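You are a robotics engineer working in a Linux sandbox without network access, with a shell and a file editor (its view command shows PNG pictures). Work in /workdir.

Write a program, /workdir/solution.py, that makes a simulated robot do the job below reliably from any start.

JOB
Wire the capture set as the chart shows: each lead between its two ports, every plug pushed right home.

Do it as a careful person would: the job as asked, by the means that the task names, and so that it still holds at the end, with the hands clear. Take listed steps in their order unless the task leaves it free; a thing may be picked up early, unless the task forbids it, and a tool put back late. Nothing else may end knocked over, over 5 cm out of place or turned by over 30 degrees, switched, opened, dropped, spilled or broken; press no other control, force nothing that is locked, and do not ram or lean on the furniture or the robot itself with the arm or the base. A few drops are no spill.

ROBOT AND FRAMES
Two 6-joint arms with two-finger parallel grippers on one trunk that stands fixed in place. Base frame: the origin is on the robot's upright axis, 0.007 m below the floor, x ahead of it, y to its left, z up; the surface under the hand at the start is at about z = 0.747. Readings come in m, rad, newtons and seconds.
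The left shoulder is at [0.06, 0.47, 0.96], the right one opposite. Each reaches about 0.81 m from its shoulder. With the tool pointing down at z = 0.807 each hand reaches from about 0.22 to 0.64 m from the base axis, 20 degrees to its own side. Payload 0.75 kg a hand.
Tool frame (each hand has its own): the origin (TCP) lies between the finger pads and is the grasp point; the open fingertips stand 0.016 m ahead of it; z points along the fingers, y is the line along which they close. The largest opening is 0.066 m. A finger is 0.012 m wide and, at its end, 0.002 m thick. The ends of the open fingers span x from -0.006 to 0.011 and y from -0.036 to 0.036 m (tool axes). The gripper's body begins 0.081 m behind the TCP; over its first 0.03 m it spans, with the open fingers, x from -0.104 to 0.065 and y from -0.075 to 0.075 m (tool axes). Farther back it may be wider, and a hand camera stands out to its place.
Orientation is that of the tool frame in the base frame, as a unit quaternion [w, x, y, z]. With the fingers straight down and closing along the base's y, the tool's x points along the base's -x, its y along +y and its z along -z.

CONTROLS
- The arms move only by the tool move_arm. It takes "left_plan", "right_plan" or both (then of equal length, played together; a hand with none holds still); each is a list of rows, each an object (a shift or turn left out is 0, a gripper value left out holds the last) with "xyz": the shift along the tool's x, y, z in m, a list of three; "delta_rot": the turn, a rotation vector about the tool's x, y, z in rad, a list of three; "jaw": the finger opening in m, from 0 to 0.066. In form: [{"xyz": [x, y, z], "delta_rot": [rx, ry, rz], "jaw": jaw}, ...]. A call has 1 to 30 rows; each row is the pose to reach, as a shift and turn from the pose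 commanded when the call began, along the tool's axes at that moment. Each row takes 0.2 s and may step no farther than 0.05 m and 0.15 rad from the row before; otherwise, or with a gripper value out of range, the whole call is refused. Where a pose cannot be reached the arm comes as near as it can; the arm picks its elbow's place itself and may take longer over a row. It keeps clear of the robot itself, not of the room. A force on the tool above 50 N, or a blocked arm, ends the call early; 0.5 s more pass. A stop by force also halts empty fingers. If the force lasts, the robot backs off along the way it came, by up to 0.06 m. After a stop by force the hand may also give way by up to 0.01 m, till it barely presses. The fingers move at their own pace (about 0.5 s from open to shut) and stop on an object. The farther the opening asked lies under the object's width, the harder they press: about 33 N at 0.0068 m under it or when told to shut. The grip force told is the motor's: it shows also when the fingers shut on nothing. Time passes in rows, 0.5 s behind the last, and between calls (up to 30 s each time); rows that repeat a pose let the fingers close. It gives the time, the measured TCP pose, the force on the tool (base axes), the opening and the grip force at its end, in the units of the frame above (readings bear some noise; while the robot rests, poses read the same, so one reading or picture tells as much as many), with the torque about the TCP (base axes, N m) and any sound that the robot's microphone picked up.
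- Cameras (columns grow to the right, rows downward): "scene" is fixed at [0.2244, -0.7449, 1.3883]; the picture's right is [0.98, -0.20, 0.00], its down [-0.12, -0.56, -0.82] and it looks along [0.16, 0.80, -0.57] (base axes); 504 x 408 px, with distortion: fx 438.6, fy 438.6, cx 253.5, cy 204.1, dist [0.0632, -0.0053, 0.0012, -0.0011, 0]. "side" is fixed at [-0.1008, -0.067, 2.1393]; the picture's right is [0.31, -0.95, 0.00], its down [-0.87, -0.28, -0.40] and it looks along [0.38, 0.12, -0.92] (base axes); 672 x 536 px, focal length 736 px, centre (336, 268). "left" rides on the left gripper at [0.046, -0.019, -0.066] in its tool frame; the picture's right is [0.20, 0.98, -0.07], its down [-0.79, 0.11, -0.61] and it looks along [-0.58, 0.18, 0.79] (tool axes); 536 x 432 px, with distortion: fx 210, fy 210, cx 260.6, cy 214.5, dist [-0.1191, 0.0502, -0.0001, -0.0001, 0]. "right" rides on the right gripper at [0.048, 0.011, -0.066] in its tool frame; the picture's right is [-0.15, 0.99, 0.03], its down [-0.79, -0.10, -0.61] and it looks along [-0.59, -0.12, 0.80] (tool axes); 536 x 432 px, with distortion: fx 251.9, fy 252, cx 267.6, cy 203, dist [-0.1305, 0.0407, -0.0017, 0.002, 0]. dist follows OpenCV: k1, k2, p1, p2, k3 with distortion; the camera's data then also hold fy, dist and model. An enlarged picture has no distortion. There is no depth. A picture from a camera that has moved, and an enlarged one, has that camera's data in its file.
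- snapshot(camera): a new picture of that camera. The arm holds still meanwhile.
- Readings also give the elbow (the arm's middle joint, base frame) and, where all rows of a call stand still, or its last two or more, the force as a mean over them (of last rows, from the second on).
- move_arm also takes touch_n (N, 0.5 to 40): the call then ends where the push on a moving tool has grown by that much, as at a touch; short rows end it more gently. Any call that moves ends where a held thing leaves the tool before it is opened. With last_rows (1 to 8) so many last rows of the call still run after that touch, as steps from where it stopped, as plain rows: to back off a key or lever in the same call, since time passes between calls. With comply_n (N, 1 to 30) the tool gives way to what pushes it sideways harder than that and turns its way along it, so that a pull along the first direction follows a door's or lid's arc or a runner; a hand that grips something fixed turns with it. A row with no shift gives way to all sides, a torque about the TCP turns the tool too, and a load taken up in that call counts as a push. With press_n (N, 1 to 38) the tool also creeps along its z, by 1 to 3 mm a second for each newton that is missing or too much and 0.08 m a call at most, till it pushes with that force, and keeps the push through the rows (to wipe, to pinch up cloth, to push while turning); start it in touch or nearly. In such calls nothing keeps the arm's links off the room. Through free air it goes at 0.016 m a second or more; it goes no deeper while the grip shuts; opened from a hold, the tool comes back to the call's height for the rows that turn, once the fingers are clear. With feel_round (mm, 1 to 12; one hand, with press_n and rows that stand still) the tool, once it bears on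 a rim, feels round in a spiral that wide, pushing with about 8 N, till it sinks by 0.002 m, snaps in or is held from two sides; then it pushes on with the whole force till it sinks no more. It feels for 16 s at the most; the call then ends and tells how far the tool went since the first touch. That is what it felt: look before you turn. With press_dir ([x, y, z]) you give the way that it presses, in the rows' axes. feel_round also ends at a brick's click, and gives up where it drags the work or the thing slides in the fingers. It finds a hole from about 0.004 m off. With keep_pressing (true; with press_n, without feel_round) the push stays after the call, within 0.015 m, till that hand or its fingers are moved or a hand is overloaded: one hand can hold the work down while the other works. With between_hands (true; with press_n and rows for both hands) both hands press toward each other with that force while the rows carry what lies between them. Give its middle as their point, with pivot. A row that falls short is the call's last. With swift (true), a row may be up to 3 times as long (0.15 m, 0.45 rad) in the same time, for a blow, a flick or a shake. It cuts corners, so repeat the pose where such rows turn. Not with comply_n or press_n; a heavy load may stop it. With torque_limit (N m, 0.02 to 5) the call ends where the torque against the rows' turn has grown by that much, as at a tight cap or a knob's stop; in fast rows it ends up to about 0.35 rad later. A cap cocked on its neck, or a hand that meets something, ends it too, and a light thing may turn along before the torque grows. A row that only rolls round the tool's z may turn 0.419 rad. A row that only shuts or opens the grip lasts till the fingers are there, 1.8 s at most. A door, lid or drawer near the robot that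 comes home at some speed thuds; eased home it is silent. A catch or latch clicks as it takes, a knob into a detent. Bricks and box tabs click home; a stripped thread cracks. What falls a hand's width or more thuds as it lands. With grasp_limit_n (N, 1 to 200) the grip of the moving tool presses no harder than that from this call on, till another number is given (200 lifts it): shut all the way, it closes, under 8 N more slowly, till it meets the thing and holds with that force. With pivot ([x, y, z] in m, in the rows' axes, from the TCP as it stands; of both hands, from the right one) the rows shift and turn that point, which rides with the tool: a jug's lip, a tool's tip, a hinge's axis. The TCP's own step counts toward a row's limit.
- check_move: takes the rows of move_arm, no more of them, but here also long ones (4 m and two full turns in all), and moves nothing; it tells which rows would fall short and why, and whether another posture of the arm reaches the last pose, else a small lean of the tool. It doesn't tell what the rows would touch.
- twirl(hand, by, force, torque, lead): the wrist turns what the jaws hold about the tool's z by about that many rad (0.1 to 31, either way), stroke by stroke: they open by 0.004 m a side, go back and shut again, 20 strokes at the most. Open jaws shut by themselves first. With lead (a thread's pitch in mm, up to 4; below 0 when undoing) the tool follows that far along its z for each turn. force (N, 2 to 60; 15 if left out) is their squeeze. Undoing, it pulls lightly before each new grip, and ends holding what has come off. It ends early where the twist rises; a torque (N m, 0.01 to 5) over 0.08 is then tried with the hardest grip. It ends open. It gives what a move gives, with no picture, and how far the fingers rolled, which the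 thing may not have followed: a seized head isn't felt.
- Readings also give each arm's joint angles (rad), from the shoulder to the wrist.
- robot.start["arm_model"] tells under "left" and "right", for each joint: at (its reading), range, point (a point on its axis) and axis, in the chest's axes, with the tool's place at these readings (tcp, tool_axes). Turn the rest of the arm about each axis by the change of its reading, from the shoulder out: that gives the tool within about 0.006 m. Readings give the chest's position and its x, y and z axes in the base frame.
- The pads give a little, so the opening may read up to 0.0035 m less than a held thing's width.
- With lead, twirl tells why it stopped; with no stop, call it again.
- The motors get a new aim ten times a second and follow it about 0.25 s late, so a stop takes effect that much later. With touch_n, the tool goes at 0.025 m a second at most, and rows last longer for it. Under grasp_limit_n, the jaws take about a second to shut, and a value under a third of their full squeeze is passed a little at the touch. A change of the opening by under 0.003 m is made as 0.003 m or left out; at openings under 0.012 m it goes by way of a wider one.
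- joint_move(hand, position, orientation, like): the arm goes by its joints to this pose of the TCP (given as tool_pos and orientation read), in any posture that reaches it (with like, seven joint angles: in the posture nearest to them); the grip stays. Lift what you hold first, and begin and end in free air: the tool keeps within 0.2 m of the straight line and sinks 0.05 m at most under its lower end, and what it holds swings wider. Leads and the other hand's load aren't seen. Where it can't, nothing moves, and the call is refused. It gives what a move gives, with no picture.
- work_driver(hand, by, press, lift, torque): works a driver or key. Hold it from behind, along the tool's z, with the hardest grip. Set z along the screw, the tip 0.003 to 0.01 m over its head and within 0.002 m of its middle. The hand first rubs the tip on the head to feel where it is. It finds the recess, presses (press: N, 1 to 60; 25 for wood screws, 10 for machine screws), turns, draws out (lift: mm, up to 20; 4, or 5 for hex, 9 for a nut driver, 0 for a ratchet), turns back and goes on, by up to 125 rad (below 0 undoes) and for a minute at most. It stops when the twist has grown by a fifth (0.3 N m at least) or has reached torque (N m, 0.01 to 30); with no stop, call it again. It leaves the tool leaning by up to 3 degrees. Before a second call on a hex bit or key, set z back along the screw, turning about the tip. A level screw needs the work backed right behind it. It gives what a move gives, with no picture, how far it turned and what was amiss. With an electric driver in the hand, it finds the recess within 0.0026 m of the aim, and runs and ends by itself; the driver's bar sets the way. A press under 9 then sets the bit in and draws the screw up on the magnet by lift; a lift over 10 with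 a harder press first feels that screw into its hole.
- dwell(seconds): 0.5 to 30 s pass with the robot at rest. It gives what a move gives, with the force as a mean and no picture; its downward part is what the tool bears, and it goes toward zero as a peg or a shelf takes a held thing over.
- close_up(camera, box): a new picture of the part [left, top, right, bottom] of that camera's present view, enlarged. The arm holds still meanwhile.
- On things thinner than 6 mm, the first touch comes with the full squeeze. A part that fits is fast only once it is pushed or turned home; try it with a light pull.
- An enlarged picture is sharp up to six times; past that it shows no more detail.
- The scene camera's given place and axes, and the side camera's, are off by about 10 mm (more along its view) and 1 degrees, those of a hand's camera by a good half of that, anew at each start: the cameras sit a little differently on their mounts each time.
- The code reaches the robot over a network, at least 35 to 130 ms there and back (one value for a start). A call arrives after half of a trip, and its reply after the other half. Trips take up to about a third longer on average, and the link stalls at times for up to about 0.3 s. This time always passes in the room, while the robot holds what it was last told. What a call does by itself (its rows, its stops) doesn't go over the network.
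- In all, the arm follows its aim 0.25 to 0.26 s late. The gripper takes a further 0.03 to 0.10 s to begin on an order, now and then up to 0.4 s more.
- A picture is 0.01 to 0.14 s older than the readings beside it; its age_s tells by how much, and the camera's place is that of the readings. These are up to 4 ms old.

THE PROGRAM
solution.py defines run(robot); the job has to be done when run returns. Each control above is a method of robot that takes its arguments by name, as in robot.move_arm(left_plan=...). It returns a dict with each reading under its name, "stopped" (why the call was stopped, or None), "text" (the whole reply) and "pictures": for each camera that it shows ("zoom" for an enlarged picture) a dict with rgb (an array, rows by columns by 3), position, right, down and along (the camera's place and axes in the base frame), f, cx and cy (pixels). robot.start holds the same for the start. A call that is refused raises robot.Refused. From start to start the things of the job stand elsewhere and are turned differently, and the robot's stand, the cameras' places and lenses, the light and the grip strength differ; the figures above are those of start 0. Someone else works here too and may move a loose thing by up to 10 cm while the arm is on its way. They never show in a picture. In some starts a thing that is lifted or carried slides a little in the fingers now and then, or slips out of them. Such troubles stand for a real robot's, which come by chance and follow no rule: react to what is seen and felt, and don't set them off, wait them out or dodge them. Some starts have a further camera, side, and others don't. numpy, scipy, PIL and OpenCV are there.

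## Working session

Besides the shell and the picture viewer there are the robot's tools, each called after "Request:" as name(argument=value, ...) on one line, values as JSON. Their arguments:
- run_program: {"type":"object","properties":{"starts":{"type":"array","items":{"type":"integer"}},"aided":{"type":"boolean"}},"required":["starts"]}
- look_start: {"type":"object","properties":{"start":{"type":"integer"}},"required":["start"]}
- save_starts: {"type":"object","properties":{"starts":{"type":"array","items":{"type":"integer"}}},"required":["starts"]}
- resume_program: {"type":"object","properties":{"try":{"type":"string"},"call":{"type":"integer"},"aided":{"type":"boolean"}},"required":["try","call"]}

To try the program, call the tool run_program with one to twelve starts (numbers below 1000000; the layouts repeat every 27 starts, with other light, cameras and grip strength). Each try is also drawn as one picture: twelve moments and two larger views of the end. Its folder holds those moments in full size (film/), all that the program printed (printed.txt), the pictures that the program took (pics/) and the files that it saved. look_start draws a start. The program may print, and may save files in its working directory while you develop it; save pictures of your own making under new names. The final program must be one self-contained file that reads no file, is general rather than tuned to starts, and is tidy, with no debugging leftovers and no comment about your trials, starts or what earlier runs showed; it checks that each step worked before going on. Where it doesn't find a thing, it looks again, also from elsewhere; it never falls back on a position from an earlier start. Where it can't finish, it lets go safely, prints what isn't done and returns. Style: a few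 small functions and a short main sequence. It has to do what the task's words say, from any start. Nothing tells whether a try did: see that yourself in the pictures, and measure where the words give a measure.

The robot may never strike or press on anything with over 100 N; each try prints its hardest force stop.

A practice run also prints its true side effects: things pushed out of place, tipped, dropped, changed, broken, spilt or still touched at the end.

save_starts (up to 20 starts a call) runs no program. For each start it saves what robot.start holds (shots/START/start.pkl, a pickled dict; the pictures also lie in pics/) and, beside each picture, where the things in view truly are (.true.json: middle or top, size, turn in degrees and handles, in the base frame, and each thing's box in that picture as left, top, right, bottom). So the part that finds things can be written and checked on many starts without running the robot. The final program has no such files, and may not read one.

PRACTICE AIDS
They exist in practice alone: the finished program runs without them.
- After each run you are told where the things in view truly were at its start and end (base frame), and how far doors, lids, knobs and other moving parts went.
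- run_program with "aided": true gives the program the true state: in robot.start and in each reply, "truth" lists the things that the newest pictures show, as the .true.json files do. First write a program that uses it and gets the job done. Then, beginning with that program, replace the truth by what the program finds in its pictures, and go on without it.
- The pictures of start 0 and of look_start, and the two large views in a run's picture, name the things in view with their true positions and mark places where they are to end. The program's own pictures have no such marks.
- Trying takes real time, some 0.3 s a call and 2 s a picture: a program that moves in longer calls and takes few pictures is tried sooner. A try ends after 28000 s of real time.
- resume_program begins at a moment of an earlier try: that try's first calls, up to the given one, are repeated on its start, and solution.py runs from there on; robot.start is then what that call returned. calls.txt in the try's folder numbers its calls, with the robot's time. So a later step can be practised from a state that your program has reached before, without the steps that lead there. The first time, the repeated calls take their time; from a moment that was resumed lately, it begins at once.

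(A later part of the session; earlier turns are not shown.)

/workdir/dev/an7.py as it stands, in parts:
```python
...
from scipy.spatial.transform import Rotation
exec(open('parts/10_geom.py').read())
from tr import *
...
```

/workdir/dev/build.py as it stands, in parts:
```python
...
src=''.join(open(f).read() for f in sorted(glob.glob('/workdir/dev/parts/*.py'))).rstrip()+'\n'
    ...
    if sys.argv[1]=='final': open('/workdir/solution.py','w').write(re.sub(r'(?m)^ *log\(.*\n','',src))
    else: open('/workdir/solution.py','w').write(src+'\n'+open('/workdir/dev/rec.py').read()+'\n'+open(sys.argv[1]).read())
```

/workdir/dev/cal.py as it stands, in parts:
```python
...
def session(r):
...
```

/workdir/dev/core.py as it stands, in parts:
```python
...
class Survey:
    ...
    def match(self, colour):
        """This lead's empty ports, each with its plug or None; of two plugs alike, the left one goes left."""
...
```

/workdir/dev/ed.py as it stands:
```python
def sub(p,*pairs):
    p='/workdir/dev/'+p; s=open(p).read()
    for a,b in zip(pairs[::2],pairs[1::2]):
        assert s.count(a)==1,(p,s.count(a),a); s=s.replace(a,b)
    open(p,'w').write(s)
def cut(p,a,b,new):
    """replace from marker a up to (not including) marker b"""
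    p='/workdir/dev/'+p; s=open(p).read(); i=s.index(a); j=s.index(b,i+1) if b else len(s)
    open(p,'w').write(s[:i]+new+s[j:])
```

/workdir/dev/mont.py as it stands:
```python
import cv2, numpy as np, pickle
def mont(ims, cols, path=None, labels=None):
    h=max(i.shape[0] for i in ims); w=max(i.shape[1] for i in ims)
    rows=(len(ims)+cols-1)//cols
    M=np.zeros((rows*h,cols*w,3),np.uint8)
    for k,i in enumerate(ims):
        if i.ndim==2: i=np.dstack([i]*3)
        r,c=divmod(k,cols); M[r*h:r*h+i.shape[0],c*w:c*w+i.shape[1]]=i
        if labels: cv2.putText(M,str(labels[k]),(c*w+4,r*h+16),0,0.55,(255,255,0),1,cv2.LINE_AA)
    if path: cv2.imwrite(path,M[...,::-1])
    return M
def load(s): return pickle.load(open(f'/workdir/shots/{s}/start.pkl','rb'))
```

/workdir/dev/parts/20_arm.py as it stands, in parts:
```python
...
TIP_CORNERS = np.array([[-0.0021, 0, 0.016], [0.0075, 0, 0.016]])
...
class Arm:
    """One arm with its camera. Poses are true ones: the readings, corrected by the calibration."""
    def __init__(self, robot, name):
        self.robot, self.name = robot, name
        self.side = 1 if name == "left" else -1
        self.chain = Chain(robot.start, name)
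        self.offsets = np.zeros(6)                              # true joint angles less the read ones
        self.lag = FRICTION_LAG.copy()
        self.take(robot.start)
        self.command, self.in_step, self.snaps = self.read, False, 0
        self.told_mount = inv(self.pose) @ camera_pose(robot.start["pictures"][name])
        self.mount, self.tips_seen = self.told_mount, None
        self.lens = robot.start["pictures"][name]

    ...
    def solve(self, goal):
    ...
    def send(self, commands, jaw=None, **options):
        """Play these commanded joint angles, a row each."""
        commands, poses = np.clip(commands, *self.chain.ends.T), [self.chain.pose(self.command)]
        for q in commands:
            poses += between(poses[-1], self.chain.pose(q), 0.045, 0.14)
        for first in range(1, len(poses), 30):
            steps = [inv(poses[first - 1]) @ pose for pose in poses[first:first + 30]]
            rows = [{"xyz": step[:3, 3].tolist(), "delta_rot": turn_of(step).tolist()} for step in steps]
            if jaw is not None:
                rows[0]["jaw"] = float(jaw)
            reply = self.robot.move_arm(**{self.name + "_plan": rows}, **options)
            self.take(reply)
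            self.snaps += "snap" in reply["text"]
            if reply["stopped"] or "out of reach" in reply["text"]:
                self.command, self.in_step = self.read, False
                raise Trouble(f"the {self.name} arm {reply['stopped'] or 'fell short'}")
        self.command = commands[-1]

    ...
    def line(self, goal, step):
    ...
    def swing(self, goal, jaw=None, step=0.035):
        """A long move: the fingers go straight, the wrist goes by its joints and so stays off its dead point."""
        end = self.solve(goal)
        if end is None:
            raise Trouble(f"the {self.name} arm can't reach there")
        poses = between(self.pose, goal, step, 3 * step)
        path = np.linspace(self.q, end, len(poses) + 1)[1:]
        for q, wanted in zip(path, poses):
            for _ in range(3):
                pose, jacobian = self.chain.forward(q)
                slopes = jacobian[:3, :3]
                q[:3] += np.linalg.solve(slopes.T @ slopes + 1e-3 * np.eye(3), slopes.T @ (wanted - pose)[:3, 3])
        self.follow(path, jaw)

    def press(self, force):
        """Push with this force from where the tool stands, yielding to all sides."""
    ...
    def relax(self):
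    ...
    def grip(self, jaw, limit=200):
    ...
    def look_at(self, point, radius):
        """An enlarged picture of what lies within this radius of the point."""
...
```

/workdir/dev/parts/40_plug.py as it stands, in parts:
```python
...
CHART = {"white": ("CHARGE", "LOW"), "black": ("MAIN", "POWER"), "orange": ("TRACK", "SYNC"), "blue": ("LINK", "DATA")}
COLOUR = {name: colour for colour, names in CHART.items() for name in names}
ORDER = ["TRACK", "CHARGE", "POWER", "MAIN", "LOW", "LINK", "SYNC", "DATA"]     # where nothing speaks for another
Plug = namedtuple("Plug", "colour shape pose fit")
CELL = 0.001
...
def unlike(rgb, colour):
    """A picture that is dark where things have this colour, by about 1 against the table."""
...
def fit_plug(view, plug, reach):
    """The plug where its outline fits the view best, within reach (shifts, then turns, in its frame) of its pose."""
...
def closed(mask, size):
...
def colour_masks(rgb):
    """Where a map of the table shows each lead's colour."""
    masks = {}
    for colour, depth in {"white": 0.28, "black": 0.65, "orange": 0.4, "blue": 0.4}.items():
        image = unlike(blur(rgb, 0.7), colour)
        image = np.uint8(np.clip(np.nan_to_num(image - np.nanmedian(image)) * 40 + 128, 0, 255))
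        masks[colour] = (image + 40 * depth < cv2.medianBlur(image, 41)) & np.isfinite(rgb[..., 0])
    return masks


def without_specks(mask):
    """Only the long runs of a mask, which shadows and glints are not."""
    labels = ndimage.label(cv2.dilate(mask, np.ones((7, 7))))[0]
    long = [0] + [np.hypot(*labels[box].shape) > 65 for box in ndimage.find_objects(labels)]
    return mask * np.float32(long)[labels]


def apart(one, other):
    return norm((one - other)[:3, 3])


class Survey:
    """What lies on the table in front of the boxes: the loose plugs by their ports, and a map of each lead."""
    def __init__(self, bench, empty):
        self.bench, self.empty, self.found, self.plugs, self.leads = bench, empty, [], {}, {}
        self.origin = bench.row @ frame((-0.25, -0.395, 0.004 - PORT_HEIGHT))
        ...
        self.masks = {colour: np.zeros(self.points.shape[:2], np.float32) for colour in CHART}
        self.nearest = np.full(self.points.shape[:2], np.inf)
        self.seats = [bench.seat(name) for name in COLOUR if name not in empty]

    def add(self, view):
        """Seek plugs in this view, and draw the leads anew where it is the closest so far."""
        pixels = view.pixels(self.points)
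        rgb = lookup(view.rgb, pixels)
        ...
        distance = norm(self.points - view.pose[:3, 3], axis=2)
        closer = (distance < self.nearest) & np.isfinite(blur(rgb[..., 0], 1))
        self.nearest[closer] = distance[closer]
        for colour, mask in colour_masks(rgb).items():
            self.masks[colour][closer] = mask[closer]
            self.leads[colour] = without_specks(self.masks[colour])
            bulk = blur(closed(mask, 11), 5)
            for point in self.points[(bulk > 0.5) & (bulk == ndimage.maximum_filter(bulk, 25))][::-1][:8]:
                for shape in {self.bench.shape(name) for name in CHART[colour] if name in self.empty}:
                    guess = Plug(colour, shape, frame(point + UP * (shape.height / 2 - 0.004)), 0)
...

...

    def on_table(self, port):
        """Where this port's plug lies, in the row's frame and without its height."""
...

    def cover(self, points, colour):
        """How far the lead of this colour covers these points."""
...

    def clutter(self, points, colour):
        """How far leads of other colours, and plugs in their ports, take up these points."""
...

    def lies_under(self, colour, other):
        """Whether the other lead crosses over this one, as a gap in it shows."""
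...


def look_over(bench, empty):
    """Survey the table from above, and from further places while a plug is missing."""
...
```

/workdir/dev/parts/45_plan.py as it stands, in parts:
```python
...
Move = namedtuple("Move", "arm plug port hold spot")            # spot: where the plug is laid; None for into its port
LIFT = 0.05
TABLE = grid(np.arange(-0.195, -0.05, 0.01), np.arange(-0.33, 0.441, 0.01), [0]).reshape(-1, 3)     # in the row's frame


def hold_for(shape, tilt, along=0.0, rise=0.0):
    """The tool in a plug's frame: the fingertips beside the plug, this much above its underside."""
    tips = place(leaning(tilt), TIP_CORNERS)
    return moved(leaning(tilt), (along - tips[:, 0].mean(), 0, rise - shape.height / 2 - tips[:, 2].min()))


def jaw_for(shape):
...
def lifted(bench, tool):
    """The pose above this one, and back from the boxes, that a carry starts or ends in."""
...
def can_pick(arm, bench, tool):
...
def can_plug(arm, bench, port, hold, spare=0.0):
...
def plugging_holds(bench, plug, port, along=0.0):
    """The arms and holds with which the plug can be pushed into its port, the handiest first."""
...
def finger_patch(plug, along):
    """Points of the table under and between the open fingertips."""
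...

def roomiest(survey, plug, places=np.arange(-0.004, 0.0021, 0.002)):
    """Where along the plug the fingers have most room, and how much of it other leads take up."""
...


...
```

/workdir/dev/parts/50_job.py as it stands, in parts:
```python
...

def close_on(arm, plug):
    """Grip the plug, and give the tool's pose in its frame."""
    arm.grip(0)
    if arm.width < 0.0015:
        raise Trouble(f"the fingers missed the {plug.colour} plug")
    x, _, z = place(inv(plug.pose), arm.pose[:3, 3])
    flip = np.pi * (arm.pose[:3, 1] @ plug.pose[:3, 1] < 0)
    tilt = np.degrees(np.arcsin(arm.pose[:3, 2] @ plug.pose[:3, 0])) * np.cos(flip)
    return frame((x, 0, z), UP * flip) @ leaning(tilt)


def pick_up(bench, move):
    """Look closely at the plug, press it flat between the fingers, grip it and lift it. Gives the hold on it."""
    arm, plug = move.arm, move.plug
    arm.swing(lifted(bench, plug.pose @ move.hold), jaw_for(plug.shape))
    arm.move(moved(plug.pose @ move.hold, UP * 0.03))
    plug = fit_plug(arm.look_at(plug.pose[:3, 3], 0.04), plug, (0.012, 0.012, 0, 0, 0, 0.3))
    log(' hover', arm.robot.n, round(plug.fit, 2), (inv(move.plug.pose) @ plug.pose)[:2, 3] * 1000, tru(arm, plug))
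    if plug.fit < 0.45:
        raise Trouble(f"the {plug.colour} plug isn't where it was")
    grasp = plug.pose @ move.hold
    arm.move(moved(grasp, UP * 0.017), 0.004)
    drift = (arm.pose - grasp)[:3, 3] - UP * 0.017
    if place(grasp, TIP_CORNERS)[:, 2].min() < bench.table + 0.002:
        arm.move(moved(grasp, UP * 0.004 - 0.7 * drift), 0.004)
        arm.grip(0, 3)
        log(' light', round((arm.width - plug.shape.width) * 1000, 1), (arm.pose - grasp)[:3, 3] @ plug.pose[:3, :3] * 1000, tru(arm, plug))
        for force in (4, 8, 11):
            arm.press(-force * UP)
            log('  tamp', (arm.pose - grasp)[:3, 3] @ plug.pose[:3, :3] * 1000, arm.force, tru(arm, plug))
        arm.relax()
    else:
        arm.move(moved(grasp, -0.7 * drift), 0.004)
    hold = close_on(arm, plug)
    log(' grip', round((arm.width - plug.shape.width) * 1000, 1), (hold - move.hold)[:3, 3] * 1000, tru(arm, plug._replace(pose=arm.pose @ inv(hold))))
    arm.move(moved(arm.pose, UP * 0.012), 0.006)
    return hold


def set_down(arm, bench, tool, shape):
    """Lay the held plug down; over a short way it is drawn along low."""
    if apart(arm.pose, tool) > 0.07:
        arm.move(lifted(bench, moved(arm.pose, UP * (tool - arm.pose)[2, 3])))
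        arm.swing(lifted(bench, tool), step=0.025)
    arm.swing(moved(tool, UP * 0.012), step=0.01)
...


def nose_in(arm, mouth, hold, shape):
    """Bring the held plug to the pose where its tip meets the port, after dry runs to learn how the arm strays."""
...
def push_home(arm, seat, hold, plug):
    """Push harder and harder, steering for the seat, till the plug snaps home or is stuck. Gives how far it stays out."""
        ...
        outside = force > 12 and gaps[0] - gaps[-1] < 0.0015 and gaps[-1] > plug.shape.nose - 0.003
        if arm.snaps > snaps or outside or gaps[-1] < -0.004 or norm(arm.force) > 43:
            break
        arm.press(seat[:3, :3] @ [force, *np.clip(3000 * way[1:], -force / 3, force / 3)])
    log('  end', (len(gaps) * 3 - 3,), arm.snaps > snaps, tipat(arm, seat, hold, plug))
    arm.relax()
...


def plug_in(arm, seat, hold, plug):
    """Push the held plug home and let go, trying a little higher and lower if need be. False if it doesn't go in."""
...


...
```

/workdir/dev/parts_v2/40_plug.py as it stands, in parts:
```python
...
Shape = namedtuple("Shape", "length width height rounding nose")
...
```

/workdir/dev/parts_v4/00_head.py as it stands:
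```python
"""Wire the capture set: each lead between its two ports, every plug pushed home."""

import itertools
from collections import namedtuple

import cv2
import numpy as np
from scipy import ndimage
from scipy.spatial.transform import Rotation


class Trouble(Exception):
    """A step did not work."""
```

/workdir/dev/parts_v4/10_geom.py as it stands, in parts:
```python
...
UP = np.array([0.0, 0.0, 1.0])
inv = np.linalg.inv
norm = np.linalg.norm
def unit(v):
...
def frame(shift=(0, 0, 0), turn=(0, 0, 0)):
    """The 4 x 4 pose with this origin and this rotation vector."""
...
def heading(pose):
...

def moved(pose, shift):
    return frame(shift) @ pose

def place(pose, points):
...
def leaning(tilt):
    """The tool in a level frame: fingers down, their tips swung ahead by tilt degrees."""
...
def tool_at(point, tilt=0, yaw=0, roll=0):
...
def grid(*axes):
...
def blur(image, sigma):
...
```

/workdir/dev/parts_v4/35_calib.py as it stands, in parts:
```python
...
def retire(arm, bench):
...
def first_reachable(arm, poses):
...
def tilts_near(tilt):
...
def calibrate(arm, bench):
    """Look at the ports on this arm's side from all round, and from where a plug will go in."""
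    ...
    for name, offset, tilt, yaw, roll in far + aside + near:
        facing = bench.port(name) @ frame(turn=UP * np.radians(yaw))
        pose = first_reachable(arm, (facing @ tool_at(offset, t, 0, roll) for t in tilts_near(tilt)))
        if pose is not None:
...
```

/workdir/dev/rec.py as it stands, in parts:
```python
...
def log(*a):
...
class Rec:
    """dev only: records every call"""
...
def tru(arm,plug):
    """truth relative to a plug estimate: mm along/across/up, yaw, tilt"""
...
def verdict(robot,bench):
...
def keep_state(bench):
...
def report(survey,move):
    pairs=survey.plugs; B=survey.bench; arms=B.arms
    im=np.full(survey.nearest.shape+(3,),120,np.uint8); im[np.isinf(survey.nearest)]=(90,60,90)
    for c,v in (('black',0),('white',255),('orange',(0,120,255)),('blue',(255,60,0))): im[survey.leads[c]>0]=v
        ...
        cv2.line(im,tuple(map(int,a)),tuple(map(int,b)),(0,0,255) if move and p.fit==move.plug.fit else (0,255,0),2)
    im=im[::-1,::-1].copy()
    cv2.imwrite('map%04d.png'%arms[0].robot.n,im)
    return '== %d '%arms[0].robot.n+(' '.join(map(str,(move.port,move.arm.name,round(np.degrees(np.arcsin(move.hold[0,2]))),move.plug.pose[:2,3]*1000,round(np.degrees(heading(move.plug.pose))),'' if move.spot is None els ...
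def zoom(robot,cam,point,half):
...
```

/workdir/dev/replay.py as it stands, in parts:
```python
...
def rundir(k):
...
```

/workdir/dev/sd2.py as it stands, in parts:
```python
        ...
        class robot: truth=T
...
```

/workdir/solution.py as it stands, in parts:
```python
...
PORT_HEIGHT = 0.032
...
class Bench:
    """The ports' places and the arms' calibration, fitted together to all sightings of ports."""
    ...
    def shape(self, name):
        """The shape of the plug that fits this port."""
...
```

View /workdir/view/a.png

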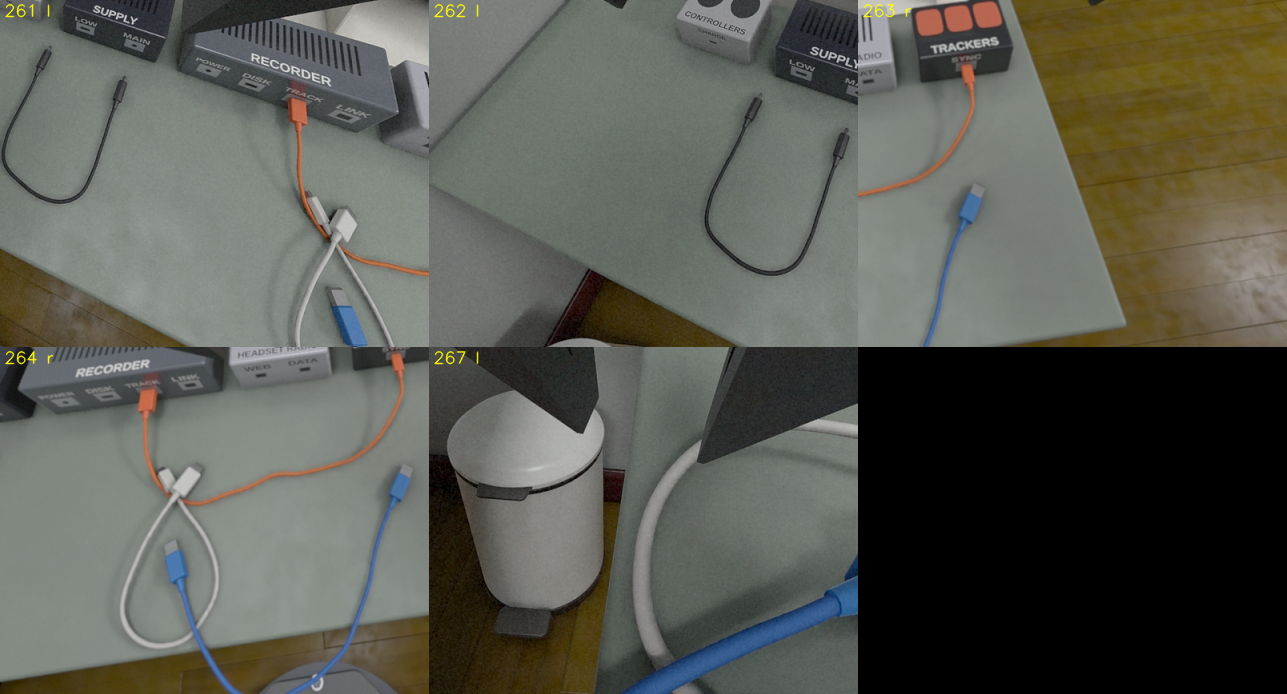

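```bash
cd /workdir/dev && cat > hm.py <<'E'
import sys,re,glob,collections
for d in sorted(glob.glob('/workdir/runs/'+sys.argv[1]+'_*')):
    h=collections.defaultdict(list)
    for l in open(d+'/log.txt'):
        m=re.match(r' home\? (\w+) \d+ (\S+) \[ *(\S+)',l)
        if m and float(m[2])>.3: h[m[1]].append('%s(%.1f)'%(m[3],float(m[2])) if float(m[2])<.75 else m[3])
    print(d.split('start')[1],' '.join(k[:2]+':'+'/'.join(v) for k,v in sorted(h.items())))
E
python3 hm.py 019; python3 pv.py 019_start4 543 568 0.6 4
```

```text
0 CH:-1./-1.2/-1.7 DA:-0.1/-0.2/-0.1 LI:-0.8/-0.5/-0.8 LO:1./0.7/0.5 MA:0.3(0.6)/1.(0.6)/0.7(0.6) PO:0.7(0.7)/0.1/-0.(0.7) SY:-1.2/-0.3/-0.6 TR:-0.7/-0.8/-0.9
1 CH:0.6/0.5 DA:-1.1/-1.1 LI:-2.8/-2.3 LO:0.1/0.3 MA:1.3(0.6)/1.3(0.6) PO:1.5/1.6(0.7) SY:-0.8/-0.9 TR:-0.2/-0.7
12 SY:-0.5 TR:-0.2
17 CH:-0.2/-1.1/-1.3 DA:-1.5/-1.7/-1.4 LI:-0.2/-1.1/-0.8 LO:-1.1/-1.1/-1.3 MA:1.(0.6)/0.5(0.6)/0.9(0.6) PO:2.2/0.9(0.7)/0.6(0.7) SY:-0.5/-0.5/-0. TR:0.4/-0.2/-0.5
3 CH:0.4 DA:-0.8/-0.9 LI:-0.6/-1.2 LO:-0./-0.2 MA:1.6(0.6)/1.6(0.6) PO:1.6(0.5)/1.1(0.5) SY:-0.4/-0.2 TR:-0.5/-1.1
4 CH:0.7/-0.4 DA:-0.6/-0.5 LI:-1.7/-2.1 LO:-1./-1.2 MA:4.(0.6)/3.5(0.6) PO:1.9/2.3 SY:-1.4/-1.7 TR:-1.3/-2.
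9
```

View /workdir/view/a.png

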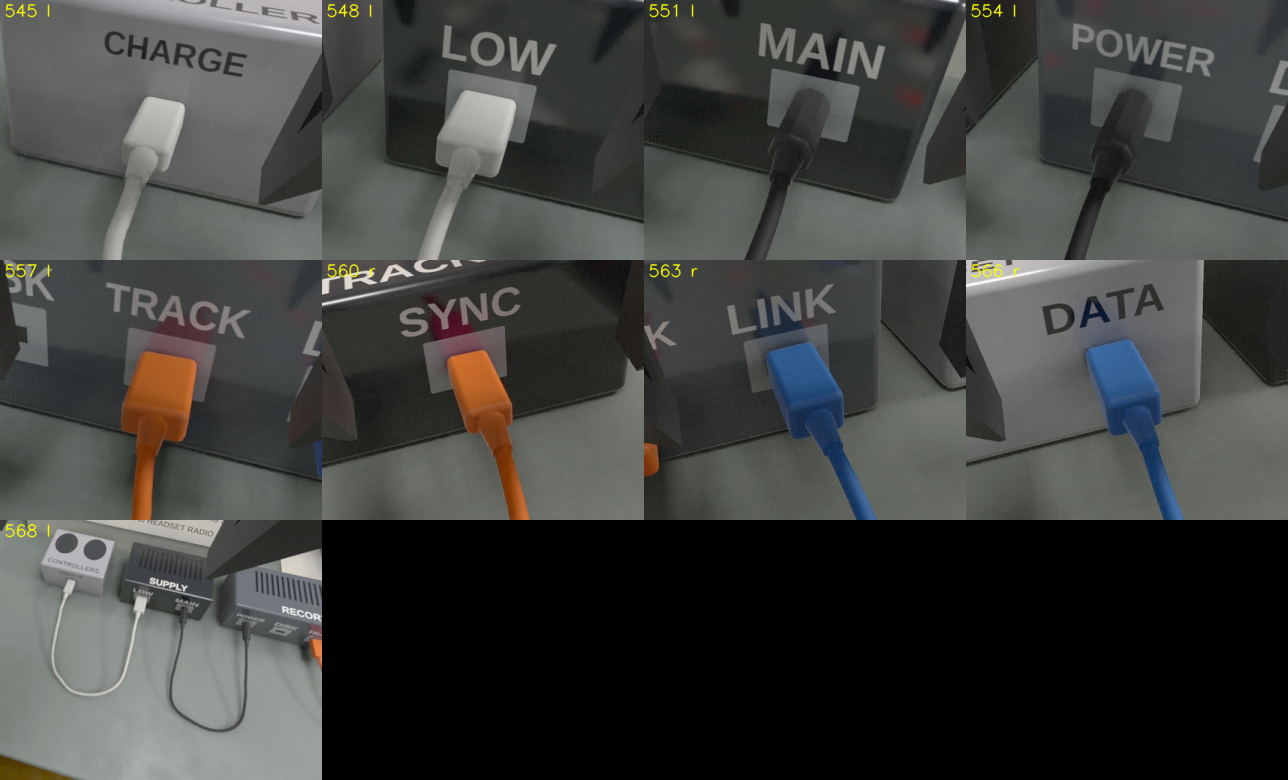

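```bash
cd /workdir/dev && cp -r parts parts_v5 && python3 - <<'E'
from ed import *
sub('parts/00_head.py','from collections import namedtuple\n','from collections import namedtuple\nfrom contextlib import suppress\n',
    'from scipy import ndimage\n','from scipy import ndimage\nfrom scipy.sparse.csgraph import dijkstra\n')
sub('parts/10_geom.py','''def moved(pose, shift):''','''def facing(point, way):
    """The level pose at this point whose x goes this way."""
    return frame(point, UP * np.arctan2(way[1], way[0]))


def moved(pose, shift):''')
sub('parts/35_calib.py','''        facing = bench.port(name) @ frame(turn=UP * np.radians(yaw))
        pose = first_reachable(arm, (facing @ tool_at''','''        turned = bench.port(name) @ frame(turn=UP * np.radians(yaw))
        pose = first_reachable(arm, (turned @ tool_at''')
sub('parts/20_arm.py','self.command, self.in_step, self.snaps = self.read, False, 0','self.command, self.in_step, self.snaps, self.pops = self.read, False, 0, 0',
 '''            self.snaps += "snap" in reply["text"]
''','''            self.snaps += "snap" in reply["text"]
            self.pops += "pop" in reply["text"]
''',
 '''        end = self.solve(goal)
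        if end is None:''','''        end = None if goal is None else self.solve(goal)
        if end is None:''')
sub('parts/40_plug.py','ORDER = ["TRACK", "CHARGE", "POWER", "MAIN", "LOW", "LINK", "SYNC", "DATA"]','PARTNER = {one: other for names in CHART.values() for one, other in (names, names[::-1])}\nORDER = ["CHARGE", "LOW", "TRACK", "LINK", "DATA", "SYNC", "POWER", "MAIN"]',
 'np.ones((7, 7))))[0]\n    long = [0] + [np.hypot(*labels[box].shape) > 65','np.ones((11, 11))))[0]\n    long = [0] + [np.hypot(*labels[box].shape) > 70',
 '''        closer = (distance < self.nearest) & np.isfinite(blur(rgb[..., 0], 1))
        self.nearest[closer] = distance[closer]
''','''        distance[np.isnan(blur(rgb[..., 0], 1))] = 9
        gain, self.nearest = self.nearest - distance, np.minimum(self.nearest, distance)
''',
 'self.nearest = np.full(self.points.shape[:2], np.inf)','self.nearest = np.full(self.points.shape[:2], 3.0)',
 '            self.masks[colour][closer] = mask[closer]\n','            self.masks[colour] = np.maximum(self.masks[colour] * (gain < 0.025), mask * (gain > -0.025))\n',
 '"""Seek plugs in this view, and draw the leads anew where it is the closest so far."""','"""Seek plugs in this view, and draw the leads from it where it is among the closest so far."""',
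 '            bulk = blur(closed(mask, 11), 5)\n','            bulk = blur(closed(mask, 11), 5)\n            bulk[:12] = 0                                       # the table\'s edge\n')
cut('parts/40_plug.py','    def on_table(self, port):','    def cover(','')
cut('parts/40_plug.py','    def lies_under(','def look_over','''    def course(self, port):
        """Points at each millimetre of this port's lead, from its plug on, even if that is hidden."""
        points, other = self.points[::2, ::2][self.leads[COLOUR[port]][::2, ::2] > 0], PARTNER[port]
        if port in self.plugs:
            return trace(points, self.plugs[port].pose[:3, 3])
        if not len(points):
            return points
        far_end = self.plugs[other].pose if other in self.plugs else self.bench.seat(other)
        return trace(points, points[norm(points - far_end[:3, 3], axis=1).argmin()])[::-1]

    def crossings(self, port):
        """The leads that lie on this port's lead, each with the millimetres from the plug to where it first does."""
        course = self.course(port)
        hidden = self.cover(course, COLOUR[port]) < 0.3
        under = {other: np.flatnonzero(hidden & (self.cover(course, other) > 0.7)) for other in CHART}
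        return {other: places[0] for other, places in under.items() if len(places) > 1}


''')
sub('parts/40_plug.py','def apart(one, other):','''def trace(points, start):
    """The longest way from the start through these points, over small gaps, in steps of a millimetre."""
    nodes = np.r_[[start], points]
    hops = norm(nodes[:, None] - nodes, axis=2)
    ways, before = dijkstra(np.maximum(hops, 3 * hops - 0.008) * (hops < 0.035), indices=0, return_predecessors=True)
    chain = [np.where(np.isfinite(ways), ways, 0).argmax()]
    while chain[0]:
        chain.insert(0, before[chain[0]])
    lengths = np.r_[0, np.cumsum(hops[chain[:-1], chain[1:]])]
    return np.transpose([np.interp(np.arange(0, lengths[-1] + CELL, CELL), lengths, axis) for axis in nodes[chain].T])


def apart(one, other):''')
sub('rec.py','np.isinf(survey.nearest)','survey.nearest>2',
 "    im=im[::-1,::-1].copy()\n","""    if move and move.spot is not None:
        a,b=(place(inv(survey.origin),np.array([move.plug.pose[:3,3],move.spot[:3,3]]))[:,1::-1]/CELL).astype(int)
        cv2.arrowedLine(im,tuple(map(int,a)),tuple(map(int,b)),(255,0,255),2)
    im=im[::-1,::-1].copy()
""",
 "'STAGE%s g%d'%((move.spot-move.plug.pose)[:2,3]*1000,place(move.hold,TIP_CORNERS)[:,0].mean()*1000)","'%s%s'%('DRAW' if move.plug.shape==CORD else 'STAGE',(move.spot-move.plug.pose)[:2,3]*1000)",
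 "'%s %.2f/%.1f'%(n[:2],p.fit,awkwardness(survey,n))","'%s %.2f/%.1f%s'%(n[:2],p.fit,awkwardness(survey,n),''.join('<%s%d'%(c[:3],k) for c,k in survey.crossings(n).items()))")

sub('parts/45_plan.py','''TABLE = grid(np.arange(-0.195, -0.05, 0.01), np.arange(-0.33, 0.441, 0.01), [0]).reshape(-1, 3)     # in the row's frame''',
'''TABLE = grid(np.arange(-0.225, -0.05, 0.01), np.arange(-0.33, 0.441, 0.01), [0]).reshape(-1, 3)     # in the row's frame
CORD = Shape(0.02, 0.0045, 0.0045, 0.00225, 0)                  # a piece of cord is handled as a thin plug''',
'''def hold_for(shape, tilt, along=0.0, rise=0.0):
    """The tool in a plug's frame: the fingertips beside the plug, this much above its underside."""''','''def hold_for(shape, tilt, along=0.0):
    """The tool in a plug's frame: the fingertips beside the plug, level with its underside."""''',
'rise - shape.height / 2 - tips','-shape.height / 2 - tips')
cut('parts/45_plan.py','def roomiest(',None,'''def roomiest(survey, plug):
    """Where along the plug the fingers have most room, and how much of it other leads take up."""
    places = np.arange(-0.004, 0.0021, 0.002)
    crowds = np.array([survey.clutter(finger_patch(plug, along), plug.colour).mean() for along in places])
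    best = np.argmin(crowds + 3 * np.abs(places))
    return places[best], crowds[best]


def crowding(survey, port, poses):
    """How much other leads and plugs would hem in this port's plug, for each of these poses."""
    patch = grid(np.arange(-0.04, 0.028, 0.002), np.arange(-0.024, 0.025, 0.002), [0]).reshape(-1, 3)
    others = [plug.pose for name, plug in survey.plugs.items() if name != port]
    return np.array([0.4 * np.sqrt(survey.clutter(place(pose, patch), COLOUR[port]).mean())
                     + sum(apart(pose, other) < 0.04 for other in others) for pose in poses])


def within_slack(survey, port, plug, behind=0):
    """The points of the table that this plug, or this piece so many millimetres behind it, gets to on a slack lead."""
    points = place(survey.bench.row, TABLE + UP * (plug.shape.height / 2 - PORT_HEIGHT))
    anchor = survey.bench.seat(PARTNER[port])
    slack = max((len(survey.course(port)) - behind) * CELL - 0.1, apart(plug.pose, anchor) - 0.03)
    return points if PARTNER[port] in survey.empty else points[norm(points - anchor[:3, 3], axis=1) < slack]


def doorstep(bench, port):
    return place(bench.port(port), (-0.08, 0, 0.005 - PORT_HEIGHT))


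def handy_spots(survey, plug, port):
    """Spots from which the plug can go to its port, even if its lead turns it when it is let go."""
    bench, holds = survey.bench, plugging_holds(survey.bench, plug, port)[:4]
    points = within_slack(survey, port, plug)
    spots = np.array([facing(point, bench.row[:3, 0]) for point in points])
    ranks = np.argsort(crowding(survey, port, spots) + norm(points - doorstep(bench, port), axis=1))
    for turn, spot in itertools.product((0.6, 0.35, 0.1), spots[ranks[:250:3]]):
        if all(any(can_pick(arm, bench, spot @ frame(turn=UP * yaw) @ hold) for arm, hold in holds) for yaw in (turn, -turn)):
            yield spot


def drawing_spots(survey, port, piece, behind):
    """Spots for this piece of cord that draw its plug after it, into the open and towards its port."""
    bench, end, start = survey.bench, survey.course(port)[0], piece.pose[:3, 3]
    spots = []
    for point in within_slack(survey, port, piece, behind):
        way, drawn = unit(end - point), norm(end - point) - norm(end - start)
        plug = facing(end - drawn * way, way)
        if drawn > 0.025 and norm(point - start) < 0.13 and way @ piece.pose[:3, 0] > 0.3:
            swept = np.linspace(0, point - start, 8)[:, None] + finger_patch(piece, 0)[::3]
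            off_table = place(inv(bench.row), plug[:3, 3])[0] < -0.185
            spots.append((crowding(survey, port, [plug])[0] + 2 * survey.clutter(swept, piece.colour).mean() + off_table
                          + norm(plug[:3, 3] - doorstep(bench, port)) - 0.06 * way @ bench.row[:3, 0], facing(point, way)))
    return [spot for _, spot in sorted(spots, key=lambda pair: pair[0])[:30]]


def move_to(bench, plug, port, spots, along=0.0):
    """A way to take the plug to the first possible of these spots, or there with half the turn; or None."""
    tilts = sorted(range(-40, 45, 5), key=lambda tilt: abs(tilt - 15))
    holds = [(arm, frame(turn=UP * flip) @ hold_for(plug.shape, tilt, along * np.cos(flip)))
             for flip, tilt, arm in itertools.product((0, np.pi), tilts, bench.arms)]
    holds = [(arm, hold) for arm, hold in holds if can_pick(arm, bench, plug.pose @ hold)]
    for spot in spots if holds else ():
        for part, (arm, hold) in itertools.product((0, 0.5), holds):
            turned = spot @ frame(turn=UP * part * heading(inv(spot) @ plug.pose))
            if can_pick(arm, bench, turned @ hold):
                return Move(arm, plug, port, hold, turned)
    return None


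def move_by_plug(survey, port):
    """A move that takes this port's plug into the port, or else to where it is handier; or None."""
    if port not in survey.plugs:
        return None
    bench, plug = survey.bench, survey.plugs[port]
    along = roomiest(survey, plug)[0]
    for arm, hold in plugging_holds(bench, plug, port, along):
        if can_pick(arm, bench, plug.pose @ hold):
            return Move(arm, plug, port, hold, None)
    return move_to(bench, plug, port, handy_spots(survey, plug, port), along)


def move_by_cord(survey, port):
    """A move that draws this port's plug out by its cord, from beyond the leads that lie on that; or None."""
    course, covered = survey.course(port), [mm for mm in survey.crossings(port).values() if mm < 120]
    lowered = course - UP * (0.004 - CORD.height / 2)
    cord = {mm: Plug(COLOUR[port], CORD, facing(lowered[mm], course[mm - 8] - course[mm + 8]), 0)
            for mm in range(35, min(len(course) - 8, 180), 10)}
    for mm in sorted(cord, key=lambda mm: mm + 3000 * roomiest(survey, cord[mm])[1] + 100 * (mm < max(covered, default=0))):
        if move := move_to(survey.bench, cord[mm], port, drawing_spots(survey, port, cord[mm], mm)):
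            return move
    return None


def hemmed_in(survey, port):
    return port not in survey.plugs or roomiest(survey, survey.plugs[port])[1] > 0.03


def would_hook(survey, port):
    """Whether this plug's way leads over a lead that lies on its own, and would drag its other plug into that."""
    if port not in survey.plugs or PARTNER[port] not in survey.empty:
        return False
    way = np.linspace(survey.plugs[port].pose[:3, 3], doorstep(survey.bench, port), 400)
    return norm(way[-1] - way[0]) > 0.1 and any(survey.cover(way, other).any() for other in survey.crossings(port))


def awkwardness(survey, port):
    """How much speaks against filling this port now: above all a loose lead that lies on its lead."""
    loose = sum(set(CHART[other]) <= set(survey.empty) for other in survey.crossings(port))
    return 3 * loose + would_hook(survey, port) + 0.15 * hemmed_in(survey, port) + 0.1 * ORDER.index(port)


def choose_move(survey, tried):
    """The move to make now, or None. Its kind is noted for its port; after three of a kind the other has its turn."""
    for port in sorted(survey.empty, key=lambda port: awkwardness(survey, port) + 0.5 * max(len(tried[port]) - 4, 0)):
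        kinds = [move_by_plug, move_by_cord]
        if hemmed_in(survey, port) or would_hook(survey, port):
            kinds.reverse()
        if tried[port][-3:] == kinds[:1] * 3:
            kinds.reverse()
        for kind in kinds:
            if move := kind(survey, port):
                tried[port].append(kind)
                return move
    return None


''')
cut('parts/50_job.py','def close_on(','def set_down(','''def close_on(arm, plug):
    """Grip the plug, and give the tool's pose in its frame."""
    arm.grip(0)
    if arm.width < plug.shape.height - 0.006:
        raise Trouble(f"the fingers missed the {plug.colour} plug")
    x, _, z = place(inv(plug.pose), arm.pose[:3, 3])
    flip = np.pi * (arm.pose[:3, 1] @ plug.pose[:3, 1] < 0)
    tilt = np.degrees(np.arcsin(arm.pose[:3, 2] @ plug.pose[:3, 0])) * np.cos(flip)
    return frame((x, 0, z), UP * flip) @ leaning(tilt)


def come_down(arm, grasp, height):
    """Lower the open fingers to this height over the grasp, making up for how the arm strays."""
    arm.move(moved(grasp, UP * 0.017), 0.004)
    drift = (arm.pose - grasp)[:3, 3] - UP * 0.017
    arm.move(moved(grasp, UP * height - 0.7 * drift), 0.004)


def pick_up(bench, move):
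    """Look closely at the plug, press it flat between the fingers, grip it and lift it. Gives the hold on it."""
    arm, plug, cord = move.arm, move.plug, move.plug.shape == CORD
    arm.swing(lifted(bench, plug.pose @ move.hold), jaw_for(plug.shape))
    arm.move(moved(plug.pose @ move.hold, UP * 0.03))
    plug = fit_plug(arm.look_at(plug.pose[:3, 3], 0.04), plug, (0 if cord else 0.012, 0.012, 0, 0, 0, 0.3))
    log(' hover', arm.robot.n, round(plug.fit, 2), (inv(move.plug.pose) @ plug.pose)[:2, 3] * 1000, tru(arm, plug))
    if plug.fit < (0.25 if cord else 0.45):
        raise Trouble(f"the {plug.colour} lead isn't where it was")
    come_down(arm, plug.pose @ move.hold, 0.004)
    if not cord:
        arm.grip(0, 3)
    for force in (3, 5) if cord else (4, 8):
        arm.press(-force * UP)
    arm.relax()
    hold = close_on(arm, plug)
    log(' grip', round((arm.width - plug.shape.width) * 1000, 1), (hold - move.hold)[:3, 3] * 1000, tru(arm, plug._replace(pose=arm.pose @ inv(hold))))
    arm.move(moved(arm.pose, UP * 0.012), 0.006)
    return hold


''')
sub('parts/50_job.py','''def set_down(arm, bench, tool, shape):
    """Lay the held plug down; over a short way it is drawn along low."""
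    if apart(arm.pose, tool) > 0.07:''','''def set_down(arm, bench, tool, shape):
    """Lay down what the hand holds; a cord is drawn along low, a plug is lifted over other leads."""
    if shape != CORD:''','arm.swing(lifted(bench, tool), step=0.025)','arm.swing(lifted(bench, tool), step=0.015)',
 '''        arm.press(seat[:3, :3] @ [force, *np.clip(3000 * way[1:], -force / 3, force / 3)])
''','''        with suppress(Trouble):
            arm.press(seat[:3, :3] @ [force, *np.clip(3000 * way[1:], -force / 3, force / 3)])
''','or norm(arm.force) > 43:','or norm(arm.force) > 43 or not arm.in_step:')
cut('parts/50_job.py','def plug_in(',None,'''def leave_in_port(arm, seat, shape):
    arm.grip(jaw_for(shape))
    arm.move(moved(arm.pose, UP * 0.025 - seat[:3, 0] * 0.004), 0.007)


def plug_in(arm, seat, hold, plug):
    """Push the held plug home and let go, trying a little higher and lower if need be. False if it doesn't go in."""
    snaps = arm.snaps
    for z in (0, 0.0018, -0.0018):
        aim = moved(seat, UP * z)
        nose_in(arm, aim @ frame((-plug.shape.nose, 0, 0)), hold, plug.shape)
        gap = push_home(arm, aim, hold, plug)
        if arm.snaps > snaps:
            leave_in_port(arm, seat, plug.shape)
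            return True
        if gap < -0.004 or not holds(arm, plug.shape) or not arm.in_step:       # it has slid in the fingers
            break
    arm.move(seat @ frame((-0.04, 0, 0)) @ hold)
    return False


def let_go(arm, bench):
    """Lay whatever the hand holds on the table and lift the hand off; after a further stop, open it where it is."""
    with suppress(Trouble):
        if 0.0015 < arm.width < 0.022:
            height = place(arm.pose, TIP_CORNERS)[:, 2].min() - bench.table
            back = moved(lifted(bench, arm.pose), -UP * LIFT)
            arm.move(back)
            arm.move(moved(back, UP * (0.004 - height)))
    for _ in range(3):
        with suppress(Trouble):
            arm.grip(max(arm.width, 0.032))
            arm.move(lifted(bench, arm.pose))
            break


def carry_out(survey, move):
    """Do one move; True if its plug has snapped into its port."""
    bench, (arm, plug, port, _, spot) = survey.bench, move
    hold = pick_up(bench, move)
    if spot is None and holds(arm, plug.shape) and can_plug(arm, bench, port, hold):
        arm.move(lifted(bench, plug.pose @ hold))
        arm.swing(bench.seat(port) @ frame((-0.045, 0, 0.02)) @ hold, step=0.015)
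        log(' held', tru(arm, plug._replace(pose=arm.pose @ inv(hold))))
        if plug_in(arm, bench.seat(port), hold, plug):
            return True
    if spot is None:
        spot = next((spot for spot in handy_spots(survey, plug, port) if can_pick(arm, bench, spot @ hold)), None)
    log(' lay down', spot is not None and spot[:2, 3] * 1000)
    if spot is None:
        raise Trouble(f"there is no good place for the {plug.colour} plug")
    set_down(arm, bench, spot @ hold, plug.shape)
    return False


def push_again(survey, move):
    """Take hold of a plug that hangs in its port and push it home; True if it has snapped in."""
    arm, plug, seat, snaps = move.arm, move.plug, survey.bench.seat(move.port), move.arm.snaps
    arm.swing(lifted(survey.bench, plug.pose @ move.hold), jaw_for(plug.shape))
    arm.move(moved(plug.pose @ move.hold, UP * 0.03))
    come_down(arm, plug.pose @ move.hold, 0)
    hold = close_on(arm, plug)
    push_home(arm, seat, hold, plug)
    if arm.snaps > snaps:
        leave_in_port(arm, seat, plug.shape)
    elif not plug_in(arm, seat, hold, plug):
        raise Trouble(f"the {plug.colour} plug doesn't go in")
    return True


# ---------------------------------------------------------------- the job

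def inspect(bench, port):
    """The plug in this port as a hand's camera shows it from close by, or None."""
    seat = bench.seat(port)
    arm = max(bench.arms, key=lambda arm: arm.side * seat[1, 3])
    arm.swing(first_reachable(arm, (seat @ tool_at((x, 0, 0.03), tilt) for x in (-0.02, -0.05) for tilt in tilts_near(20))))
    guess = Plug(COLOUR[port], bench.shape(port), seat @ frame((-0.005, 0, 0)), 0)
    plug = fit_plug(arm.look_at(seat[:3, 3], 0.035), guess, (0.008, 0.003, 0, 0, 0, 0))
    log(' home?', port, arm.robot.n, round(plug.fit, 2), (inv(seat) @ plug.pose)[:2, 3] * 1000, tru(arm, plug))
    retire(arm, bench)
    return plug if plug.fit > 0.38 else None


def hanging_plug(survey):
    """A move for a plug that doesn't show on the table because it hangs in its port, or None."""
    for port in survey.empty:
        if port not in survey.plugs and (plug := inspect(survey.bench, port)):
            for arm, hold in plugging_holds(survey.bench, plug, port):
                return Move(arm, plug, port, hold, None)
    return None


def take_turn(bench, home, tried):
    """Look, make one move, and note a plug that has snapped in and shows in its port."""
    survey = look_over(bench, [port for port in ORDER if port not in home])
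    hanging = hanging_plug(survey)
    move = hanging or choose_move(survey, tried)
    log(report(survey, move))
    if move is None:
        raise Trouble("no loose lead is in sight and in reach")
    try:
        snapped = push_again(survey, move) if hanging else carry_out(survey, move)
    except Trouble as trouble:
        log(' TROUBLE', trouble, move.arm.robot.n)
        print(f"{move.port} needs another try: {trouble}.")
        snapped = False
        let_go(move.arm, bench)
    retire(move.arm, bench)
    if snapped and (plug := inspect(bench, move.port)):
        home[move.port] = plug


def check_ports(bench, home):
    """Strike off the plugs that no longer sit where they snapped in."""
    for port, before in list(home.items()):
        plug = inspect(bench, port)
        if plug is None or (inv(before.pose) @ plug.pose)[0, 3] < -0.0022:
            del home[port]


def wire(bench, home):
    """Fill the ports one by one, and check them all after the sound of a plug coming out and at the end."""
    tried = {port: [] for port in ORDER}
    for _ in range(45):
        pops = [arm.pops for arm in bench.arms]
        take_turn(bench, home, tried)
        if len(home) == len(ORDER) or pops != [arm.pops for arm in bench.arms]:
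            log('== %d None' % bench.arms[0].robot.n)
            check_ports(bench, home)
        if len(home) == len(ORDER):
            break


def run(robot):
    log((robot := Rec(robot)).n)
    bench, home = Bench([Arm(robot, "left"), Arm(robot, "right")]), {}
    try:
        for arm in bench.arms[::-1]:
            retire(arm, bench)
        for arm in bench.arms:
            calibrate(arm, bench)
            retire(arm, bench)
        log(keep_state(bench))
        wire(bench, home)
    except (Trouble, robot.Refused) as trouble:
        print(f"Stopped: {trouble}.")
        for arm in bench.arms:
            let_go(arm, bench)
    empty = [port for port in ORDER if port not in home]
    print(f"Not plugged in: {', '.join(empty)}." if empty else "All leads are plugged in.")
    log(verdict(robot, bench))
''')
sub('build.py',"else: open('/workdir/solution.py','w').write(src+","else: open('/workdir/solution.py','w').write(src.replace('print(f\"{move.port} needs','log(f\"{move.port} needs')+")
E
python3 build.py none.py && cat > an19.py <<'E'
from cal import *
import time,sys,re
def survey_at(run,n,empty=None):
    B,view,L,lg=session(run)
    if empty is None:
        l=next(l for l in open(rundir(run)+'/log.txt') if l.startswith('== %d '%n))
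        empty=[p for p in ORDER if p[:2]+' ' in l.split('|')[1]]
    S=Survey(B,empty)
    for k in range(n-3,n+1): S.add(view(k))
    return S
def picture(S,m):
    im=np.full(S.nearest.shape+(3,),120,np.uint8)
    for c,v in (('black',0),('white',255),('orange',(255,120,0)),('blue',(0,60,255))): im[S.leads[c]>0]=v
    px=lambda p:tuple(map(int,place(inv(S.origin),np.array(p))[1::-1]/CELL))
    for p in S.plugs.values(): cv2.line(im,px(p.pose[:3,3]),px(place(p.pose,(0.025,0,0))),(255,0,0) if m and p is m.plug else (0,255,0),2)
    if m and m.spot is not None: cv2.arrowedLine(im,px(m.plug.pose[:3,3]),px(m.spot[:3,3]),(255,0,255),2)
    return cv2.resize(im[::-1,::-1].copy(),None,fx=.5,fy=.5,interpolation=cv2.INTER_AREA)
if __name__=='__main__':
  from mont import mont
  ims=[]
  for a in sys.argv[2:]:
    s,n=map(int,a.split(':')); run='%s_start%d'%(sys.argv[1],s)
    t=time.time(); S=survey_at(run,n); t1=time.time(); m=choose_move(S,{p:[] for p in ORDER}); t2=time.time()
    print(a,m and (m.port,m.arm.name),'%.1f %.1f'%(t1-t,t2-t1),' '.join('%s%.1f L%d%s'%(p[:2],awkwardness(S,p),len(S.course(p)),''.join('<%s%d'%(c[:3],k) for c,k in S.crossings(p).items())) for p in S.empty))
    ims.append(cv2.copyMakeBorder(picture(S,m),2,2,2,2,0))
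  mont(ims,4,'/workdir/view/a.png',sys.argv[2:])
E
python3 an19.py 019 0:123 0:257 0:507 3:125 3:355 3:448 3:506 3:716 12:123 12:241 12:264 17:415
```

```text
0:123 ('CHARGE', 'left') 5.4 0.5 CH0.0 L415 LO0.1 L413 TR4.2 L154<whi138 LI0.3 L135 DA0.4 L166 SY0.5 L90 PO0.6 L401 MA0.7 L402
0:257 ('LOW', 'left') 3.8 0.4 LO0.2 L388 LI0.3 L135 DA0.4 L166 SY0.5 L466<whi286<bla256 MA0.7 L407<whi94
0:507 ('DATA', 'right') 1.1 0.3 DA0.6 L391
3:125 ('TRACK', 'left') 4.8 0.3 CH3.0 L419<ora147 LO3.1 L412<ora247 TR0.2 L159 LI0.3 L408 DA0.4 L408 SY0.5 L149 PO0.6 L95 MA0.7 L120
3:355 ('LOW', 'left') 2.4 0.3 LO0.1 L380 DA0.6 L1 PO0.6 L403<whi59 MA0.7 L402<whi82
3:448 ('LOW', 'left') 1.3 0.3 LO0.2 L379 DA0.6 L1
3:506 ('DATA', 'right') 0.8 0.2 DA0.6 L1
3:716 ('CHARGE', 'left') 1.5 0.8 CH0.0 L369
12:123 ('CHARGE', 'left') 4.2 0.4 CH0.0 L106 LO0.1 L118 TR3.2 L520<whi193 LI0.3 L131 DA0.4 L124 SY3.5 L520<whi174 PO0.6 L394 MA0.7 L401
12:241 ('CHARGE', 'right') 2.7 0.5 CH0.1 L166 LO1.2 L197<ora11 LI3.3 L187<whi21 DA0.4 L150 PO0.6 L402 MA0.7 L403
12:264 ('LINK', 'left') 2.6 0.5 CH3.1 L186<blu19 LO3.1 L185<blu162 LI0.3 L75 DA0.4 L133 PO0.6 L402 MA0.7 L403
17:415 ('LOW', 'left') 1.4 0.3 LO0.2 L392
```

View /workdir/view/a.png

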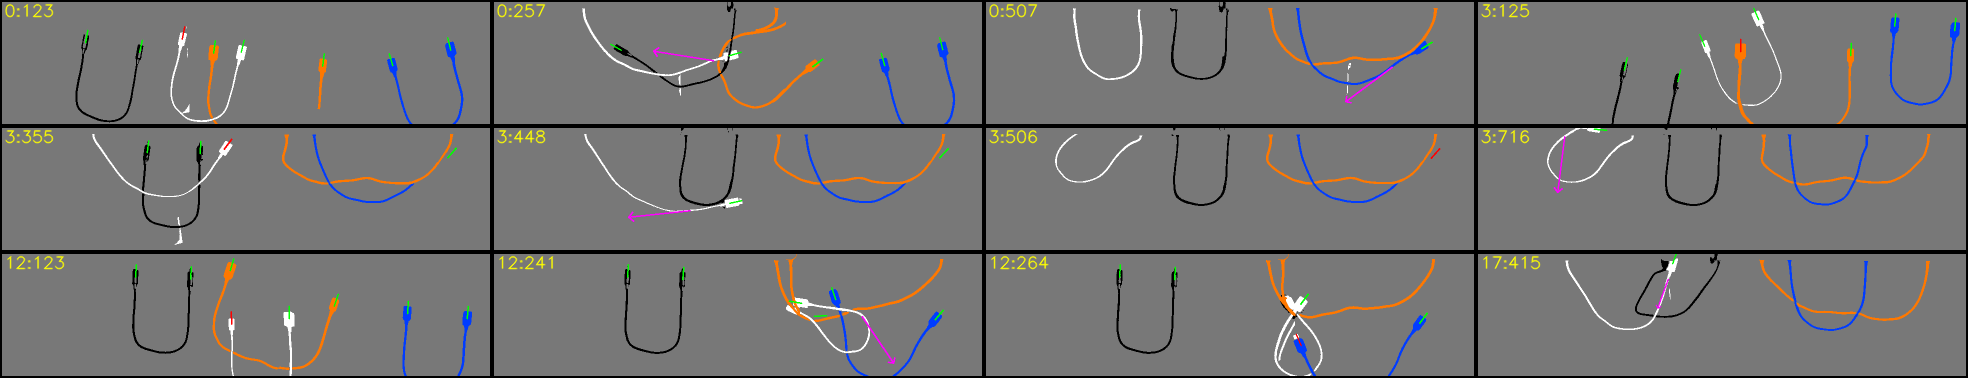

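```bash
cd /workdir/dev && python3 - <<'E'
from ed import *
sub('parts/40_plug.py','''    masks = {}
    for colour, depth in {"white": 0.28, "black": 0.65, "orange": 0.4, "blue": 0.4}.items():
        image = unlike(blur(rgb, 0.7), colour)
        image = np.uint8(np.clip(np.nan_to_num(image - np.nanmedian(image)) * 40 + 128, 0, 255))
        masks[colour] = (image + 40 * depth < cv2.medianBlur(image, 41)) & np.isfinite(rgb[..., 0])
''','''    masks, unseen = {}, np.isnan(rgb[..., 0])
    filled = blur(rgb[tuple(ndimage.distance_transform_edt(unseen, return_indices=True)[1])], 0.7)
    for colour, depth in {"white": 0.28, "black": 0.65, "orange": 0.4, "blue": 0.4}.items():
        image = np.nan_to_num(unlike(filled, colour))
        image = np.uint8(np.clip((image - np.median(image)) * 40 + 128, 0, 255))
        masks[colour] = (image + 40 * depth < cv2.medianBlur(image, 41)) & ~unseen
''','''    ways, before = dijkstra(np.maximum(hops, 3 * hops - 0.008) * (hops < 0.035), indices=0, return_predecessors=True)
''','''    allowed = hops < 0.035
    allowed[0, np.argsort(hops[0])[:5]] = True
    ways, before = dijkstra(np.maximum(hops, 3 * hops - 0.008) * allowed, indices=0, return_predecessors=True)
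''')
E
python3 build.py none.py && python3 an19.py 019 0:123 0:507 3:355 3:506 | cut -c1-100
```

```text
0:123 ('CHARGE', 'left') 4.6 0.4 CH0.0 L415 LO0.1 L413 TR4.2 L154<whi138 LI0.3 L135 DA0.4 L166 SY0.5
0:507 ('DATA', 'right') 1.0 0.5 DA0.6 L436
3:355 ('LOW', 'left') 2.8 0.3 LO0.1 L381 DA0.6 L341 PO0.6 L403<whi59 MA0.7 L402<whi82
3:506 ('DATA', 'right') 1.0 0.3 DA0.6 L341
```

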